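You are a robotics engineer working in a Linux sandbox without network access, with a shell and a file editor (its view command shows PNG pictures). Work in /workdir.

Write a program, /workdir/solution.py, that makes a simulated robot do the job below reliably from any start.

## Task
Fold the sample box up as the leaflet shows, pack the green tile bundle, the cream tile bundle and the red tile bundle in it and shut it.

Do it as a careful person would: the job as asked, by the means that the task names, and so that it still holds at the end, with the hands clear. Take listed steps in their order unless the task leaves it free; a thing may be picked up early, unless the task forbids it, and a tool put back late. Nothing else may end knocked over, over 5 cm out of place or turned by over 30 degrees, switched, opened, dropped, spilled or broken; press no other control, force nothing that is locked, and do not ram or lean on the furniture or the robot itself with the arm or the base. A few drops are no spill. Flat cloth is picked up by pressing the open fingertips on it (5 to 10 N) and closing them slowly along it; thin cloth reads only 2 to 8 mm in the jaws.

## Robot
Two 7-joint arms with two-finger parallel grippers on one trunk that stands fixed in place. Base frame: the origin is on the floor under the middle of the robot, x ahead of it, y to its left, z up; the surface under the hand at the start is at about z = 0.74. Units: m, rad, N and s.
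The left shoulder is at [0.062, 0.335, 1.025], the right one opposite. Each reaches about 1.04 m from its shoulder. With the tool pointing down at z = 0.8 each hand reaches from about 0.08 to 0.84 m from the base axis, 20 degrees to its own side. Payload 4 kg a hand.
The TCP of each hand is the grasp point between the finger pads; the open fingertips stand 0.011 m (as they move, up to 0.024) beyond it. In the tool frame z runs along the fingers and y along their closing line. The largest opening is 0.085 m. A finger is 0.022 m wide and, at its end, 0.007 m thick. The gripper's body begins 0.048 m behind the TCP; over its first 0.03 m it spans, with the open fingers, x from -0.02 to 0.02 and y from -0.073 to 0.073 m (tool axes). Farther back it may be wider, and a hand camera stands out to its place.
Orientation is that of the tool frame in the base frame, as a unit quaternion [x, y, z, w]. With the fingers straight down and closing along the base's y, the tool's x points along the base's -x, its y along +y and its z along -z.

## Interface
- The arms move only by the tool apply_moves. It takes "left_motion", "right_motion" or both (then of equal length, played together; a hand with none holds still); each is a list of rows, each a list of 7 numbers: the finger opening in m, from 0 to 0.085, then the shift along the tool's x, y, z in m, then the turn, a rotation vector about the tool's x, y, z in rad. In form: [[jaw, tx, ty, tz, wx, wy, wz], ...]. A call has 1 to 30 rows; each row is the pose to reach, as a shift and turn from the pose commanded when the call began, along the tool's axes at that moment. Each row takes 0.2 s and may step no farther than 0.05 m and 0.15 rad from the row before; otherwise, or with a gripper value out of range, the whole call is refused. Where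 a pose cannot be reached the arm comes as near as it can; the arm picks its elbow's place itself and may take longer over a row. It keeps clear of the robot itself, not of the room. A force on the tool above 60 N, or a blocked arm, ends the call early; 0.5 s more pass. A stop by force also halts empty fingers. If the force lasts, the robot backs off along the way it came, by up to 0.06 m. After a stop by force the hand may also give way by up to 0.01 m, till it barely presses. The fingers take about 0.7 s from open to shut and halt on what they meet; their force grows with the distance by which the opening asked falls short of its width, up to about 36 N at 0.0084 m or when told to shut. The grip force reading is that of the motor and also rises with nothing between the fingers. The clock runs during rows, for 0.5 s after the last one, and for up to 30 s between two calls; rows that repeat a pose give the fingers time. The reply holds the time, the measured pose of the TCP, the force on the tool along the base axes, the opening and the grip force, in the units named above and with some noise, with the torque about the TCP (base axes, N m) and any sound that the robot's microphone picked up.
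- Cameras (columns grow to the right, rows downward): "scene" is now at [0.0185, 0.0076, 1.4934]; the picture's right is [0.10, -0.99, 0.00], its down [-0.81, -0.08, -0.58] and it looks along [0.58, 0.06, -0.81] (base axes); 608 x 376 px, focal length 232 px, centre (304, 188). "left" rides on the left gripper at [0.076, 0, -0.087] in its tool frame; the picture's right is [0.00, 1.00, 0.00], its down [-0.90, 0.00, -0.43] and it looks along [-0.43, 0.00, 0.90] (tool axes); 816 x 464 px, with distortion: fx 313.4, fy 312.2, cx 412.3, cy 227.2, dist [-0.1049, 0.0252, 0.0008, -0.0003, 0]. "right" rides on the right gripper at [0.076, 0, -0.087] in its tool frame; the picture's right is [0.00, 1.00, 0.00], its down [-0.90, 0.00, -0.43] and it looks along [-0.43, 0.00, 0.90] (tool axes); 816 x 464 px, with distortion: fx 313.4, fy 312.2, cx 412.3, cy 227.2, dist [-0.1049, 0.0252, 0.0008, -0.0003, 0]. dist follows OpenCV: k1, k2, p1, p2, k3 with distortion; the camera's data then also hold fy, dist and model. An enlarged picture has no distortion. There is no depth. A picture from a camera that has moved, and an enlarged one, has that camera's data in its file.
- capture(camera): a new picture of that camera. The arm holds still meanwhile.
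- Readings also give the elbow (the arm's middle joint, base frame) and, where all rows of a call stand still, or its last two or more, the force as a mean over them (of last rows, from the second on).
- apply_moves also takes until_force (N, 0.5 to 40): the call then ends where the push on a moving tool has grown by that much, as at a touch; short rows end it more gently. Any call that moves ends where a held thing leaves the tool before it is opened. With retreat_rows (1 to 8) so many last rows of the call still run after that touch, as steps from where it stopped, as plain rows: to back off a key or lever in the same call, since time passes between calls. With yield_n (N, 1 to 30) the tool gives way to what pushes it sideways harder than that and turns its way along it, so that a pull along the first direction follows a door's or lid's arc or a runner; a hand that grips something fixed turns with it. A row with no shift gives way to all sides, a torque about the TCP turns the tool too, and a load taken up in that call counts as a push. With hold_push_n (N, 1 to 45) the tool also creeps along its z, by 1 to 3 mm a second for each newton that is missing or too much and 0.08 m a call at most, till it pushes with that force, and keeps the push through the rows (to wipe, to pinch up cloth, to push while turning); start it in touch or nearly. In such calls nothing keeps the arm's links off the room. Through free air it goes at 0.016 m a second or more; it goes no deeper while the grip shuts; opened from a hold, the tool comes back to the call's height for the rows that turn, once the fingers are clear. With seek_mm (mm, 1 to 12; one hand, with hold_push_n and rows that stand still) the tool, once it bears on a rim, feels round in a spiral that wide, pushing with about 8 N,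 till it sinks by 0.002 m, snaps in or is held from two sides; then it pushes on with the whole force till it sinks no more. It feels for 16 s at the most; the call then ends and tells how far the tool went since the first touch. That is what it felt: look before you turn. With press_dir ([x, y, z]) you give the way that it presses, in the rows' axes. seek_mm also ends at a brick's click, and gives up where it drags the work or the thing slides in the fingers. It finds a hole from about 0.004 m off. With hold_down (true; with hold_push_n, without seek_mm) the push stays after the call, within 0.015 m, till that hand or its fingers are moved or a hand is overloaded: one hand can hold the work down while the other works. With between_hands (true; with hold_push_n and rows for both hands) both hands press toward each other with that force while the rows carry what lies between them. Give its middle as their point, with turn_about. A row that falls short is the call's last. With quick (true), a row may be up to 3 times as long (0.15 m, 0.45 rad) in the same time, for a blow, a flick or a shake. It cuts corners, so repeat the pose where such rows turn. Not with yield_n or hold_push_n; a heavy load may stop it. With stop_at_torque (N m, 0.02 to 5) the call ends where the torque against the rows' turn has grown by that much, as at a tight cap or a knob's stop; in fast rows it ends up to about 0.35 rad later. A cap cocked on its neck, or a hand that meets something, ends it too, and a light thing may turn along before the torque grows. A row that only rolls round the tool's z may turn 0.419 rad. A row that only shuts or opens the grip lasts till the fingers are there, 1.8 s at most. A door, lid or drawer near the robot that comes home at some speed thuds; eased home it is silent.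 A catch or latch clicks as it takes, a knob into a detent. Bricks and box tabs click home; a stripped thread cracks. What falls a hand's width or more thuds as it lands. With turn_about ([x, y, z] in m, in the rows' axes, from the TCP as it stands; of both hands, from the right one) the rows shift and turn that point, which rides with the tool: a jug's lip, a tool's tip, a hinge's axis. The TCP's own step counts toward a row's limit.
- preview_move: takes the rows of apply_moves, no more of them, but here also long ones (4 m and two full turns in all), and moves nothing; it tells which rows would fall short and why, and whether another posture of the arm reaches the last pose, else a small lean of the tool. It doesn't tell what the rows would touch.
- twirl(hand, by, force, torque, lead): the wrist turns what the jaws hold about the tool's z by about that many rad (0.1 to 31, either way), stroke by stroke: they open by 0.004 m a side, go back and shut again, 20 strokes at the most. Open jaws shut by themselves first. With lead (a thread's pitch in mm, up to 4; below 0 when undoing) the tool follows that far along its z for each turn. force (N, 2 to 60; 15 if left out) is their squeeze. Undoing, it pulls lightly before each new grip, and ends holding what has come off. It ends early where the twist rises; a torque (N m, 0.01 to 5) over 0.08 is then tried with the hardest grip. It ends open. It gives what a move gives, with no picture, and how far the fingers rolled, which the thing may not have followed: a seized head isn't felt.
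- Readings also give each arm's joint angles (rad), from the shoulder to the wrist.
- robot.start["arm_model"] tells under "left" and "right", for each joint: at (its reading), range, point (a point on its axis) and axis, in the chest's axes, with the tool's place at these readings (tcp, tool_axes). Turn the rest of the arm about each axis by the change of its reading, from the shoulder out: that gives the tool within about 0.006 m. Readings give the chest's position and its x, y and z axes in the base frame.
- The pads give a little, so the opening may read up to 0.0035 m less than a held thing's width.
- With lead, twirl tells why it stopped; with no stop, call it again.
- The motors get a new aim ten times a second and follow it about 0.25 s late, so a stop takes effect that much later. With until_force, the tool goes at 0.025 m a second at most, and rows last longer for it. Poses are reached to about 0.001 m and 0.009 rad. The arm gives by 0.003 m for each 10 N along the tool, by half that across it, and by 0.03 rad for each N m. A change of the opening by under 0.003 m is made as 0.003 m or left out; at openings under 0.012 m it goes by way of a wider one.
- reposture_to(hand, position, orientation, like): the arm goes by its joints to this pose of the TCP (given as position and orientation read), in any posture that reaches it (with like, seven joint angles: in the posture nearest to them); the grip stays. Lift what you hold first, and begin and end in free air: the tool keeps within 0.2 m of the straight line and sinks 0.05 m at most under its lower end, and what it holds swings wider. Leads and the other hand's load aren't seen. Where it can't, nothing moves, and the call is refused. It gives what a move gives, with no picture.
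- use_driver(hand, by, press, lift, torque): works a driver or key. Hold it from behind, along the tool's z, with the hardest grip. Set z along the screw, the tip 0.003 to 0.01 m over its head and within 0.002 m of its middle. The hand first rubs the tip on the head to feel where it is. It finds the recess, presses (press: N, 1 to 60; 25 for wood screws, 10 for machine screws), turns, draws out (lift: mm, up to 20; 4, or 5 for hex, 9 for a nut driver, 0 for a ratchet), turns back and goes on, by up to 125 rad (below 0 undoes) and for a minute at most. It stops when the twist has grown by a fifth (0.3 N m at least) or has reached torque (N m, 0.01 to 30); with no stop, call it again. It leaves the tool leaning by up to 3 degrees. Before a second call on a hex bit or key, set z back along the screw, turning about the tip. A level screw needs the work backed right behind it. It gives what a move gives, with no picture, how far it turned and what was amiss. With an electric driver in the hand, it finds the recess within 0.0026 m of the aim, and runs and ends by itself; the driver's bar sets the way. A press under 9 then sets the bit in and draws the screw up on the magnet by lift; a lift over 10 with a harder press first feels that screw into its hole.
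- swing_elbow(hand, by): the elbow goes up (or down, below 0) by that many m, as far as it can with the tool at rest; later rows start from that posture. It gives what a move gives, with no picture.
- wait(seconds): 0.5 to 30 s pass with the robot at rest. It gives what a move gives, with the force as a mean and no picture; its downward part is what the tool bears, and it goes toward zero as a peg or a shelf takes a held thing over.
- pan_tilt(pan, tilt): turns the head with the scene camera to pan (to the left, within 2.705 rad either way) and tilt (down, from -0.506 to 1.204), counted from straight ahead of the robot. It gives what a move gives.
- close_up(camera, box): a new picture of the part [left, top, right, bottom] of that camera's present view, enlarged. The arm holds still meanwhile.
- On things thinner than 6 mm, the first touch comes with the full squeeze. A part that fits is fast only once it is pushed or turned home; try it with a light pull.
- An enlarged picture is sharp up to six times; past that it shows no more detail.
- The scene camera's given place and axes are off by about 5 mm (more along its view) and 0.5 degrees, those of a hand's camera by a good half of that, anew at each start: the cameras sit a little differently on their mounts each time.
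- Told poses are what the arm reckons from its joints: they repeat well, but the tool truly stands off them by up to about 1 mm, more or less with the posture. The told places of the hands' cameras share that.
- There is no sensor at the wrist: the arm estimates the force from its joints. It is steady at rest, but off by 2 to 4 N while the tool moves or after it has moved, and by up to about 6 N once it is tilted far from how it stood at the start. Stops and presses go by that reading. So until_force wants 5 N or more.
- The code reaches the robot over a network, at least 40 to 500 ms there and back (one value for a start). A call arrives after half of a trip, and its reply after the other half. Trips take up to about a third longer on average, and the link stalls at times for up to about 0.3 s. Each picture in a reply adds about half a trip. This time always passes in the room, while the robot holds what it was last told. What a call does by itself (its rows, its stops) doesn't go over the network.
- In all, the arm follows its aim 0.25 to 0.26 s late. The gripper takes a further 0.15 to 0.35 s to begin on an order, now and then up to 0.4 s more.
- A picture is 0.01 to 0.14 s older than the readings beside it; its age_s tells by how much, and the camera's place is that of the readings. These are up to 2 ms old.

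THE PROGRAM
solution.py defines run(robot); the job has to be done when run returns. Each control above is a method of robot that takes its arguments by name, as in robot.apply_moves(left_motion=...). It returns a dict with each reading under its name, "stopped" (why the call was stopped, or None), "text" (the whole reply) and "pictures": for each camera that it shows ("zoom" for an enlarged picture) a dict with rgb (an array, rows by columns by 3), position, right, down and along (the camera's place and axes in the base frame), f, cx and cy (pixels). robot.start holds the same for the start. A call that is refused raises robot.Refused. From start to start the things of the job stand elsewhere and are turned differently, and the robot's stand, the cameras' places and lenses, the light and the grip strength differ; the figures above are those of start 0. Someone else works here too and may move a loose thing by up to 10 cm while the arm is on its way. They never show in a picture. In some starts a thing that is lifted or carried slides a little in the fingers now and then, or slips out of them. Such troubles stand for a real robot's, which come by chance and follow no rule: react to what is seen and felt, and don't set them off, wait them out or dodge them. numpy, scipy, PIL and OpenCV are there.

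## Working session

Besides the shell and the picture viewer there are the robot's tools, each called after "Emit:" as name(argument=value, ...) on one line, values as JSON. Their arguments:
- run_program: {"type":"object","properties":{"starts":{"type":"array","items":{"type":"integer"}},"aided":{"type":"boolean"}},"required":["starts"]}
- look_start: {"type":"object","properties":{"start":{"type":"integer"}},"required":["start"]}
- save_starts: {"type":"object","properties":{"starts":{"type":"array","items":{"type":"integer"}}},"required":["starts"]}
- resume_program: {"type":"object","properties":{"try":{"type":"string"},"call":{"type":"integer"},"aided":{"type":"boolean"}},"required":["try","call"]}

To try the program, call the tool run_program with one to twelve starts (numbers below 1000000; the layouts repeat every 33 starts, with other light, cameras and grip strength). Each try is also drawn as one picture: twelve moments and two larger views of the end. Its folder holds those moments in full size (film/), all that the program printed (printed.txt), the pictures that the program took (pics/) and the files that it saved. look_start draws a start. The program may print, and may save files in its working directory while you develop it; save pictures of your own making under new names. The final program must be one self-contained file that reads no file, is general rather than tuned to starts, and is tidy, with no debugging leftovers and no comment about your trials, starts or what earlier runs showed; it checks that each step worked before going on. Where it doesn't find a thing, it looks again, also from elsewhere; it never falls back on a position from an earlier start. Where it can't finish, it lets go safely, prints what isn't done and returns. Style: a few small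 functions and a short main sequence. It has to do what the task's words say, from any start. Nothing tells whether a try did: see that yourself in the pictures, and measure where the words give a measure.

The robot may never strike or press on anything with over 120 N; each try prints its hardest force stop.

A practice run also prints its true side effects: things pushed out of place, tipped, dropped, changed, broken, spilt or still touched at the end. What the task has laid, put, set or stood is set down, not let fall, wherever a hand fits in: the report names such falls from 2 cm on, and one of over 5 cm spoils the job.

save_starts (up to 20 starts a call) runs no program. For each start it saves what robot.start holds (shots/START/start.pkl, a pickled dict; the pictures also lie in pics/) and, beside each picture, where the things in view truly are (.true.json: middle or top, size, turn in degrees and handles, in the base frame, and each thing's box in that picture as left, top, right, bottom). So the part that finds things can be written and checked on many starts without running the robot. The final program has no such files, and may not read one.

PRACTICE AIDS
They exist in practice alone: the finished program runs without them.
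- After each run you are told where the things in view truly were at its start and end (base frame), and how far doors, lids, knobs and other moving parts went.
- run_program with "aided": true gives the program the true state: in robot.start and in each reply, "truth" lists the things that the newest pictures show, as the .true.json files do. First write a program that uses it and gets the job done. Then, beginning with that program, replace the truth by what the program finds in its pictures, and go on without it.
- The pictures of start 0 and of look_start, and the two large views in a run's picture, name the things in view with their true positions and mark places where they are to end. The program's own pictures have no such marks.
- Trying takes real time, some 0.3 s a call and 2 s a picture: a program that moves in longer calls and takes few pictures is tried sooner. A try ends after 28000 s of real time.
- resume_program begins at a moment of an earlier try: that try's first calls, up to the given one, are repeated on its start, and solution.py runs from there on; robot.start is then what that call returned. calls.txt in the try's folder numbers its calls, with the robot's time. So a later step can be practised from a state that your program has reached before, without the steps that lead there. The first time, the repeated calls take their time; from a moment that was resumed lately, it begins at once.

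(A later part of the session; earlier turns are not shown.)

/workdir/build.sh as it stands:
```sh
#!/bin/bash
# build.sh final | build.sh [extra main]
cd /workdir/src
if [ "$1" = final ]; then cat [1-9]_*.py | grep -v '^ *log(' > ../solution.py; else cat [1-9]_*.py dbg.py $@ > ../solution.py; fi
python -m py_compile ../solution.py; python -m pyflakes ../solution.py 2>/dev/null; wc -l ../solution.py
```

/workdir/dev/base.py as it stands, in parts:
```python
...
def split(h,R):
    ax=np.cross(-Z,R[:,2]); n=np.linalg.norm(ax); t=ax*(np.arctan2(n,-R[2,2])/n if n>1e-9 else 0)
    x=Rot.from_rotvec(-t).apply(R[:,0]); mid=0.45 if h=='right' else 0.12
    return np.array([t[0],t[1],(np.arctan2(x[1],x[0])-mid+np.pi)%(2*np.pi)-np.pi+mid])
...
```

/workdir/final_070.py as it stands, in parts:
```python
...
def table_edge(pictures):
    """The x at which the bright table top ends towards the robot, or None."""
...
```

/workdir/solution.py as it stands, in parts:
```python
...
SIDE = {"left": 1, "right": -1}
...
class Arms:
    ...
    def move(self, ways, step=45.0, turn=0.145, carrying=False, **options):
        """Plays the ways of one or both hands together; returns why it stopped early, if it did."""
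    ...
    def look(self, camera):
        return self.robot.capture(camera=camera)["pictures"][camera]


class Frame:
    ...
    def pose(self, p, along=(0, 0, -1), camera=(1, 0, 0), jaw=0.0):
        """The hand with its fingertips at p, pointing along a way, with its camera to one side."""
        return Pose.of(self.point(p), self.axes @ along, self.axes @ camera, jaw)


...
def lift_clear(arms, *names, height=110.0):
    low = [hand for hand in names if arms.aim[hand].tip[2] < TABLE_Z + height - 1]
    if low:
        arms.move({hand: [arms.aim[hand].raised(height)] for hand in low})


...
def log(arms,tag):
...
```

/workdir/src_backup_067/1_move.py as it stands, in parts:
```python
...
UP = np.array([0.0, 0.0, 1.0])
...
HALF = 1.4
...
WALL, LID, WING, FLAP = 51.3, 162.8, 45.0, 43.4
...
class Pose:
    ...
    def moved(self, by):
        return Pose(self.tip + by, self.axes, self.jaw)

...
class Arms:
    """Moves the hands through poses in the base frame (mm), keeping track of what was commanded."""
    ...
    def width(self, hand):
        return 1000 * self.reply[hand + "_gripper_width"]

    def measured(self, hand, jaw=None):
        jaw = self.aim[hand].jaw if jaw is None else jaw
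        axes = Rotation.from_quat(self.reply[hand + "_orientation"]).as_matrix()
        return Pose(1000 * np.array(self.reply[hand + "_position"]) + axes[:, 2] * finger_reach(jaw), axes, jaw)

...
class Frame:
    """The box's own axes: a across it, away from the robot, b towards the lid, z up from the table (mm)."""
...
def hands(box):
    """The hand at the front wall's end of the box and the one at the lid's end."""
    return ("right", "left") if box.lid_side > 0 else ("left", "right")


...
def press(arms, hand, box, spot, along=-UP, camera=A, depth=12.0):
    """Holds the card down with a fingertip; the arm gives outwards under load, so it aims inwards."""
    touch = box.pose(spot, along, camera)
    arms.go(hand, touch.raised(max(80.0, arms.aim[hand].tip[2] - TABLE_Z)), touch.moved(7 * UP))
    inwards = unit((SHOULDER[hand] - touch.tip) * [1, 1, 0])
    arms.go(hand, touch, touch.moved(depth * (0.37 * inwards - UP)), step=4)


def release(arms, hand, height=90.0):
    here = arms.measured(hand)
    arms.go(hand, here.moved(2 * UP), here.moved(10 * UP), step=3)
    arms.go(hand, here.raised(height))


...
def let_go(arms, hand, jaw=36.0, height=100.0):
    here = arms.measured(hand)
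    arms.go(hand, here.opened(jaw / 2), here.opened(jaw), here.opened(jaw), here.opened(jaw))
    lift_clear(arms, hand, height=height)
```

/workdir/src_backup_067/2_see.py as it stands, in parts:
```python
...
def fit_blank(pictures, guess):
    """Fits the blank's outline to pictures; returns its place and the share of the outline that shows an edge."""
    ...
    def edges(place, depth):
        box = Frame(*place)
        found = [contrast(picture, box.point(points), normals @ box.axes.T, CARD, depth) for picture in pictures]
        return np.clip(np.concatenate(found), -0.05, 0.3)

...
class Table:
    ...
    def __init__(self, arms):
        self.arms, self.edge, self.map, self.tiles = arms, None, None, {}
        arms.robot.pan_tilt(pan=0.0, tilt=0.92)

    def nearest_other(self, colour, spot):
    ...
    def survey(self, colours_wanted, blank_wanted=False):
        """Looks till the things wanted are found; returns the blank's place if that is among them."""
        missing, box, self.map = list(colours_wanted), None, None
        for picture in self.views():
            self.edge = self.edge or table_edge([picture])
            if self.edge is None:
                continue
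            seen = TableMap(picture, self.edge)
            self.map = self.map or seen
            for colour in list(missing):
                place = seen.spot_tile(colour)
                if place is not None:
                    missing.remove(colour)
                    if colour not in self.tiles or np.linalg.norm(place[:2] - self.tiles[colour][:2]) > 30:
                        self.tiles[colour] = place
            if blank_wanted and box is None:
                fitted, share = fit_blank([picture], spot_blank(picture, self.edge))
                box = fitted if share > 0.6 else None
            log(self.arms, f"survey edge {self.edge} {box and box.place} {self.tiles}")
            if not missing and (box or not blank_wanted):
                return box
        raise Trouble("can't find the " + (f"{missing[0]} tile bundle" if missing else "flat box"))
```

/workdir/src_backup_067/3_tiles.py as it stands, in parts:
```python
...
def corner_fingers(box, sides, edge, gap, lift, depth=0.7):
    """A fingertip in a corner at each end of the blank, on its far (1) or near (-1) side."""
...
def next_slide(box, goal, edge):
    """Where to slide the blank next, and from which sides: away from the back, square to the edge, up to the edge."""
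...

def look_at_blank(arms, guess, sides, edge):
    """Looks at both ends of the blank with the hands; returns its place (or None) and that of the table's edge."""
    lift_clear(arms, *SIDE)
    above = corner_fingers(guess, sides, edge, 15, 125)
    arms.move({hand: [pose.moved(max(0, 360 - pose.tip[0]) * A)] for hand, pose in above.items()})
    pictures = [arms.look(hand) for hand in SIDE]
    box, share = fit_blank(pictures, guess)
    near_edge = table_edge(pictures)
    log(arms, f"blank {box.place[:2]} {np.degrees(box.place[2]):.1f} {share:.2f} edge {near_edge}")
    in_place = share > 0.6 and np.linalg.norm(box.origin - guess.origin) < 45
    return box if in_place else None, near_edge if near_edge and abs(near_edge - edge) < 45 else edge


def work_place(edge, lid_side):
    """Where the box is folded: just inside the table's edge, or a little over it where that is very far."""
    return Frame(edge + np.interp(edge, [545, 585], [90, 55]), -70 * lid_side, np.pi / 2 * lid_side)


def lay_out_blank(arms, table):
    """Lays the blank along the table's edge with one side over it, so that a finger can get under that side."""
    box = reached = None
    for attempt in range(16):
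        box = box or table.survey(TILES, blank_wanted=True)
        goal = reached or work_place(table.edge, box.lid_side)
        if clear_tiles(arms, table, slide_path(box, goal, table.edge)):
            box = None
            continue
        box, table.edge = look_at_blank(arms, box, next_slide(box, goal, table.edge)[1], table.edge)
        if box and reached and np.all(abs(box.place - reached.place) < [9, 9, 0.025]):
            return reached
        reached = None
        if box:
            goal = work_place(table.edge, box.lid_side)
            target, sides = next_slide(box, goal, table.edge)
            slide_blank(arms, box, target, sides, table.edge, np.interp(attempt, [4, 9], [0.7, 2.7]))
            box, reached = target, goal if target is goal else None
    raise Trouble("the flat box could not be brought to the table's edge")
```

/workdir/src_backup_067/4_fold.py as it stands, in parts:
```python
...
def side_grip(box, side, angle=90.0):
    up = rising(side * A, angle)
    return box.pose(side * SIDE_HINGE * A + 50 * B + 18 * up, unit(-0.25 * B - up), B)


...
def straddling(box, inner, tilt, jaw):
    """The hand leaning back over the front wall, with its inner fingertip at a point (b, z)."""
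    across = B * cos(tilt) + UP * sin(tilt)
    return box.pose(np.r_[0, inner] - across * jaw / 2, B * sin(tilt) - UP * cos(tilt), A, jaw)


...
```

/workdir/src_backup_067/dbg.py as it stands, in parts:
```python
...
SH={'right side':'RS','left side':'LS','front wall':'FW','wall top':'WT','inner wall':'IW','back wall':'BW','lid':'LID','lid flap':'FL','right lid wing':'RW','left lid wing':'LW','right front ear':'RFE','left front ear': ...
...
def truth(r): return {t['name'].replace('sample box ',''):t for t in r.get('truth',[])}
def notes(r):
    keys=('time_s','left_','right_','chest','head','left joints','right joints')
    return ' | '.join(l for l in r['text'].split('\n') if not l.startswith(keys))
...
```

```bash
cd /workdir && cat > src/x6.py <<'EOF'
def show(arms,tag):
    r=arms.reply; T=truth(r); b=T.get('sample box')
    print(tag,round(r['time_s'],1),notes(r)[:60],{SH[k]:round(t['now']) for k,t in T.items() if k in ('inner wall','front wall','wall top','right side','left side')},b and (b['centre'],b['tilt']),arms.measured('left',arms.width('left')).tip,round(arms.width('left'),1),r['left_force'],r['right_force'])
_send=Arms.send
def send(self,rows,**o):
    s=_send(self,rows,**o); show(self,'.'); return s
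Arms.send=send
def run(robot):
    arms=Arms(robot); box=Frame(417.1,70,-np.pi/2)
    front,back=hands(box)
    arms.aim[front]=straddling(box,(-82.9,9),0,0); arms.aim[back]=side_grip(box,-1).moved(-2*UP)
    show(arms,'start')
    let_go(arms, front, 40, 72)
    press(arms, front, box, (0, -82, WALL + 2 * HALF), depth=13)
    release(arms, front, 72)
EOF
./build.sh x6.py
```

```text
1297 ../solution.py
```

Emit:
resume_program(try="070_start124", call=160, aided=true)

```text
start 124: the program ran to its end; ended at 337 s after 6 calls; force stops 0; side effects: sb box right side is still touched; picture: runs/072_start124/film.png
truly, at the start (base frame, m): sample box middle [0.61, 0.013, 0.741], turned -160.0 degrees; green tile bundle middle [0.669, 0.279, 0.749], turned -53.0 degrees; sample box inside top [0.611, 0.012, 0.743], turned -160.0 degrees; cream tile bundle middle [0.554, 0.417, 0.749], turned -36.0 degrees; red tile bundle middle [0.503, -0.413, 0.749], turned 114.0 degrees; sample box right back ear middle [0.548, -0.128, 0.741], turned to 0.0 degrees (shut 90.0, open 0.0); sample box right side middle [0.509, -0.023, 0.741], turned to -0.0 degrees (shut 90.0, open 0.0); sample box inner wall middle [0.552, 0.173, 0.741], turned to -0.0 degrees (shut 90.0, open 0.0); sample box back wall middle [0.649, -0.092, 0.741], turned to -0.0 degrees (shut 90.0, open 0.0); sample box right lid wing middle [0.596, -0.229, 0.741], turned to 0.0 degrees (shut 90.0, open 0.0); sample box wall top middle [0.562, 0.146, 0.741], turned to -0.0 degrees (shut 90.0, open 0.0); sample box lid middle [0.685, -0.193, 0.741], turned to 0.0 degrees (shut 90.0, open 0.0); sample box front wall middle [0.571, 0.119, 0.741], turned to -0.0 degrees (shut 90.0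, open 0.0); sample box left front ear middle [0.672, 0.156, 0.741], turned to -0.0 degrees (shut 90.0, open 0.0); sample box right front ear middle [0.471, 0.082, 0.741], turned to -0.0 degrees (shut 90.0, open 0.0); sample box left back ear middle [0.749, -0.055, 0.741], turned to 0.0 degrees (shut 90.0, open 0.0)
truly, at the end (base frame, m): sample box middle [0.417, 0.069, 0.743], turned -180.0 degrees; green tile bundle middle [0.723, 0.275, 0.749], turned -53.0 degrees; sample box inside top [0.417, 0.068, 0.744], turned -180.0 degrees; cream tile bundle middle [0.618, 0.424, 0.749], turned -35.0 degrees; red tile bundle middle [0.651, -0.41, 0.749], turned 113.0 degrees; sample box inner wall middle [0.415, 0.161, 0.794], turned to 63.2 degrees (shut 90.0, open 0.0); sample box right side middle [0.336, 0.069, 0.766], turned to 91.9 degrees (shut 90.0, open 0.0); sample box right back ear middle [0.328, -0.041, 0.765], turned to -16.0 degrees (shut 90.0, open 0.0); sample box wall top middle [0.416, 0.186, 0.786], turned to 55.2 degrees (shut 90.0, open 0.0); sample box front wall middle [0.416, 0.172, 0.763], turned to 51.9 degrees (shut 90.0, open 0.0); sample box left front ear middle [0.469, 0.154, 0.771], turned to 86.3 degrees (shut 90.0, open 0.0); sample box right front ear middle [0.365, 0.153, 0.765], turned to 88.6 degrees (shut 90.0, open 0.0); sample box back wall middle [0.417, -0.043, 0.743], turned to 0.0 degrees (shut 90.0, open 0.0); sample box left side middle [0.498, 0.069, 0.772], turned to 88.4 degrees (shut 90.0, open 0.0); sample box right lid wing middle [0.32, -0.153, 0.739], turned to -0.0 degrees (shut 90.0, open 0.0); sample box left back ear middle [0.505, -0.042, 0.772], turned to -13.2 degrees (shut 90.0, open 0.0)
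truly, parts that move: sample box right back ear turns from 90 (shut) to 0 (open) degrees: 0 at the start, -16 to 0 on the way, -16 at the end; sample box right side turns from 90 (shut) to 0 (open) degrees: -0 at the start, -0 to 91.9 on the way, 91.9 at the end; sample box inner wall turns from 90 (shut) to 0 (open) degrees: -0 at the start, -0 to 110 on the way, 63.2 at the end; sample box back wall turns from 90 (shut) to 0 (open) degrees: -0 at the start, -0 to 0.1 on the way, 0 at the end; sample box right lid wing turns from 90 (shut) to 0 (open) degrees: 0 at the start, 0 to 0 on the way, -0 at the end; sample box wall top turns from 90 (shut) to 0 (open) degrees: -0 at the start, -0 to 70.2 on the way, 55.2 at the end; sample box lid turns from 90 (shut) to 0 (open) degrees: 0 at the start, 0 to 0 on the way, 0 at the end; sample box front wall turns from 90 (shut) to 0 (open) degrees: -0 at the start, -0 to 90 on the way, 51.9 at the end
start 327.2  {'IW': 110, 'FW': 90, 'WT': 70, 'RS': 92, 'LS': 90} ([0.417, 0.069, 0.743], 2) [417.1 153.1 749.2] 9.1 [-0.2, -0.8, 1.0] [1.9, 0.8, 2.3]
. 328.9  {'IW': 109, 'FW': 90, 'WT': 70, 'RS': 92, 'LS': 90} ([0.417, 0.069, 0.743], 2) [417.3 153.  751. ] 39.9 [-0.6, -0.8, 1.3] [2.2, 0.2, 3.0]
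. 329.9  {'WT': 70, 'RS': 92, 'IW': 109, 'FW': 90, 'LS': 90} ([0.417, 0.069, 0.743], 2) [416.9 153.4 812.3] 39.9 [-0.8, -0.5, 1.8] [1.9, -0.3, 2.3]
. 331.4  {'IW': 63, 'WT': 54, 'RS': 92, 'FW': 52, 'LS': 88} ([0.417, 0.069, 0.743], 2) [417.1 151.9 801. ] 0.0 [-0.6, -1.0, 1.6] [2.5, -0.5, 2.7]
. 333.2  {'IW': 66, 'WT': 55, 'RS': 90, 'FW': 52, 'LS': 90} ([0.417, 0.069, 0.741], 0) [419.5 150.9 793.2] 0.0 [2.9, -2.1, 23.9] [2.6, -0.7, 6.0]
. 335.7  {'IW': 63, 'WT': 55, 'RS': 92, 'FW': 52, 'LS': 88} ([0.417, 0.069, 0.743], 2) [420.1 150.9 803.7] 0.0 [-0.6, -1.2, 1.5] [1.8, -0.5, 2.4]
. 336.5  {'IW': 63, 'RS': 92, 'WT': 55, 'FW': 52, 'LS': 88} ([0.417, 0.069, 0.743], 2) [419.2 151.4 811.9] 0.0 [0.0, 1.2, 0.7] [1.9, 0.3, 2.6]
```

```bash
cd /workdir && cat > dev/edges.py <<'EOF'
import sys,glob,json,numpy as np,cv2,importlib.util
spec=importlib.util.spec_from_file_location('s',sys.argv[1]); S=importlib.util.module_from_spec(spec); spec.loader.exec_module(S)
def load(p):
    d=json.load(open(p[:-4]+'.json')); d['rgb']=cv2.imread(p)[...,::-1]; return d
for d in sys.argv[2:]:
    pics=sorted(glob.glob(d+'/pics/*.png')); out=[]
    num=lambda p:int(p.split('/')[-1][:3])
    scene=[p for p in pics if 'scene' in p and num(p)>0][0]
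    out.append(('S',S.table_edge([load(scene)])))
    for p in pics:
        q=p[:p.rindex('/')]+f'/{num(p)+1:03d}_right.png'
        if 'left' in p and q in pics: out.append(S.table_edge([load(p),load(q)]))
    print(d.split('start')[-1],int(d.split('start')[-1])%33,*[o if not isinstance(o,tuple) else f'S{o[1]}' for o in out])
EOF
cat runs/070_start124/pics/000_left.json | head -c 600; echo; python dev/edges.py final_070.py runs/055_start25 runs/068_* runs/069_* runs/070_*
```

```text
{"position": [0.461, 0.307, 1.0929], "right": [-0.001, 1.0, -0.0007], "down": [0.9022, 0.0012, 0.4314], "along": [0.4314, -0.0002, -0.9022], "f": 313.4, "cx": 412.3, "cy": 227.2, "fy": 312.2, "dist": [-0.1049, 0.0252, 0.0008, -0.0003, 0], "model": "radial", "age_s": 0.023}
25 25 S379.0 333.0 None None 254.0
100 1 S429.0 432.0 426.0 425.0 426.0
101 2 S433.0 None 424.0 425.0 425.0
102 3 S432.0 None 432.0 432.0
103 4 S373.0 None None None
104 5 S425.0 None 427.0 426.0 427.0
105 6 S432.0 432.0 None 308.0
106 7 S374.0 None 380.0 None None
107 8 S427.0 429.0 428.0 429.0
108 9 S429.0 None 431.0 None 431.0 431.0
109 10 S437.0 None 430.0 430.0
110 11 S436.0 430.0 422.0
111 12 S433.0 426.0 434.0 433.0
112 13 S424.0 None 422.0 423.0
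113 14 S372.0 381.0 None None
114 15 S322.0 327.0 333.0 None None None None None
115 16 S374.0 380.0 381.0 381.0 381.0 380.0
116 17 S333.0 None 334.0 None None
117 18 S437.0 428.0 429.0
118 19 S329.0 335.0 None None
119 20 S430.0 None 427.0 None 428.0 428.0 428.0
120 21 S433.0 432.0 429.0 430.0
121 22 S382.0 381.0 375.0 376.0
122 23 S377.0 None None 374.0 377.0
123 24 S329.0 337.0 None None
124 25 S367.0 326.0 None 379.0 None
125 26 S479.0 482.0 478.0 479.0
126 27 S375.0 382.0 379.0 379.0
127 28 S322.0 333.0 332.0 None
128 29 S382.0 None 377.0 376.0 376.0
129 30 S480.0 None None
130 31 S531.0 None 529.0 529.0 529.0
131 32 S433.0 428.0 430.0 429.0 429.0 429.0
132 0 S337.0 None None
```

View /workdir/runs/070_start124/film/09_235s.png

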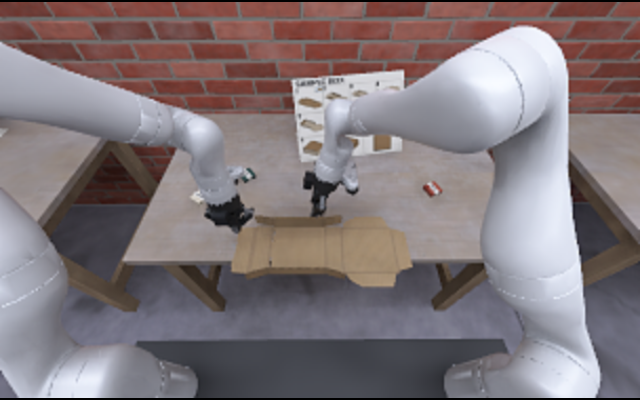

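```bash
cd /workdir && python - <<'EOF'
p='src/2_see.py'; s=open(p).read()
s=s.replace('''        self.arms, self.edge, self.map, self.tiles = arms, None, None, {}
        arms.robot.pan_tilt(pan=0.0, tilt=0.92)
''','''        self.arms, self.edges, self.map, self.tiles = arms, [], None, {}
        arms.robot.pan_tilt(pan=0.0, tilt=0.92)

    @property
    def edge(self):
        return np.median(self.edges[1:] or self.edges)

    def note_edge(self, pictures):
        """The first look gives the edge roughly; closer looks count only where they agree with it."""
        edge = table_edge(pictures)
        if edge and (not self.edges or abs(edge - self.edges[0]) < 22):
            self.edges.append(edge)
''')
s=s.replace('''            self.edge = self.edge or table_edge([picture])
            if self.edge is None:
                continue
''','''            if not self.edges:
                self.note_edge([picture])
            if not self.edges:
                continue
''')
open(p,'w').write(s)
p='src/3_tiles.py'; s=open(p).read()
old=s[s.index("def look_at_blank"):s.index("def work_place")]
new='''def look_at_blank(arms, table, guess, sides):
    """Looks at both ends of the blank, and at the table's edge, with the hands; returns the blank's place or None."""
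    lift_clear(arms, *SIDE)
    above = corner_fingers(guess, sides, table.edge, 15, 125)
    arms.move({hand: [pose.moved(max(0, 360 - pose.tip[0]) * A)] for hand, pose in above.items()})
    pictures = [arms.look(hand) for hand in SIDE]
    table.note_edge(pictures)
    box, share = fit_blank(pictures, guess)
    log(arms, f"blank {box.place[:2]} {np.degrees(box.place[2]):.1f} {share:.2f} edge {table.edges}")
    return box if share > 0.6 and np.linalg.norm(box.origin - guess.origin) < 45 else None


'''
s=s.replace(old,new)
s=s.replace("box, table.edge = look_at_blank(arms, box, next_slide(box, goal, table.edge)[1], table.edge)","box = look_at_blank(arms, table, box, next_slide(box, goal, table.edge)[1])")
open(p,'w').write(s)
EOF
grep -n "table.edge *=\|self.edge *=" src/[1-4]*.py; ./build.sh final; awk 'length>120' solution.py | wc -l
cat > dev/scene_edges.py <<'EOF'
import sys,glob,json,numpy as np,cv2,importlib.util,collections
spec=importlib.util.spec_from_file_location('s','/workdir/solution.py'); S=importlib.util.module_from_spec(spec); spec.loader.exec_module(S)
def load(p):
    d=json.load(open(p[:-4]+'.json')); d['rgb']=cv2.imread(p)[...,::-1]; return d
E=collections.defaultdict(dict)
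for d in sorted(glob.glob('/workdir/runs/0[4-7]*')):
    n=int(d.split('start')[-1]); pics=[p for p in sorted(glob.glob(d+'/pics/*scene.png')) if not p.split('/')[-1].startswith('000')]
    if pics and int(pics[0].split('/')[-1][:3])<10: E[n%33][n]=S.table_edge([load(pics[0])])
print({k:[x and int(x) for x in v.values()] for k,v in sorted(E.items())})
EOF
python dev/scene_edges.py
```

```text
1210 ../solution.py
0
{0: [331, 338, 337], 1: [423, 435, 429], 2: [425, 420, 429, 433], 3: [434, 421, 432], 4: [386, 373], 5: [425], 6: [431, 430, 420, 432], 7: [374], 8: [427], 9: [429], 10: [437], 11: [436], 12: [427, 432, 433], 13: [424], 14: [376, 372], 15: [329, 338, 322], 16: [377, 384, 374], 17: [335, 333], 18: [430, 433, 437], 19: [352, 321, 329], 20: [430, 430], 21: [433, 433], 22: [369, 382], 23: [371, 377], 24: [327, 331, 329], 25: [379, 367], 26: [490, 479], 27: [384, 375], 28: [322], 29: [382], 30: [474, 480], 31: [542, 537, 531], 32: [435, 433]}
```

```bash
cd /workdir && python - <<'EOF'
p='src/2_see.py'; s=open(p).read()
s=s.replace("return np.median(self.edges[1:] or self.edges)","return np.median(self.edges)")
s=s.replace("abs(edge - self.edges[0]) < 22","abs(edge - self.edges[0]) < 30")
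s=s.replace('"""The first look gives the edge roughly; closer looks count only where they agree with it."""','"""Adds a sighting of the edge; later ones count only where they roughly agree with the first."""')
open(p,'w').write(s)
EOF
./build.sh final; cp solution.py final_073.py; sed -n '/^class Table:/,/def nearest_other/p' solution.py
```

```text
1210 ../solution.py
class Table:
    """What has been seen of the table: its front edge, its free room and the tiles' places."""

    def __init__(self, arms):
        self.arms, self.edges, self.map, self.tiles = arms, [], None, {}
        arms.robot.pan_tilt(pan=0.0, tilt=0.92)

    @property
    def edge(self):
        return np.median(self.edges)

    def note_edge(self, pictures):
        """Adds a sighting of the edge; later ones count only where they roughly agree with the first."""
        edge = table_edge(pictures)
        if edge and (not self.edges or abs(edge - self.edges[0]) < 30):
            self.edges.append(edge)

    def nearest_other(self, colour, spot):
```

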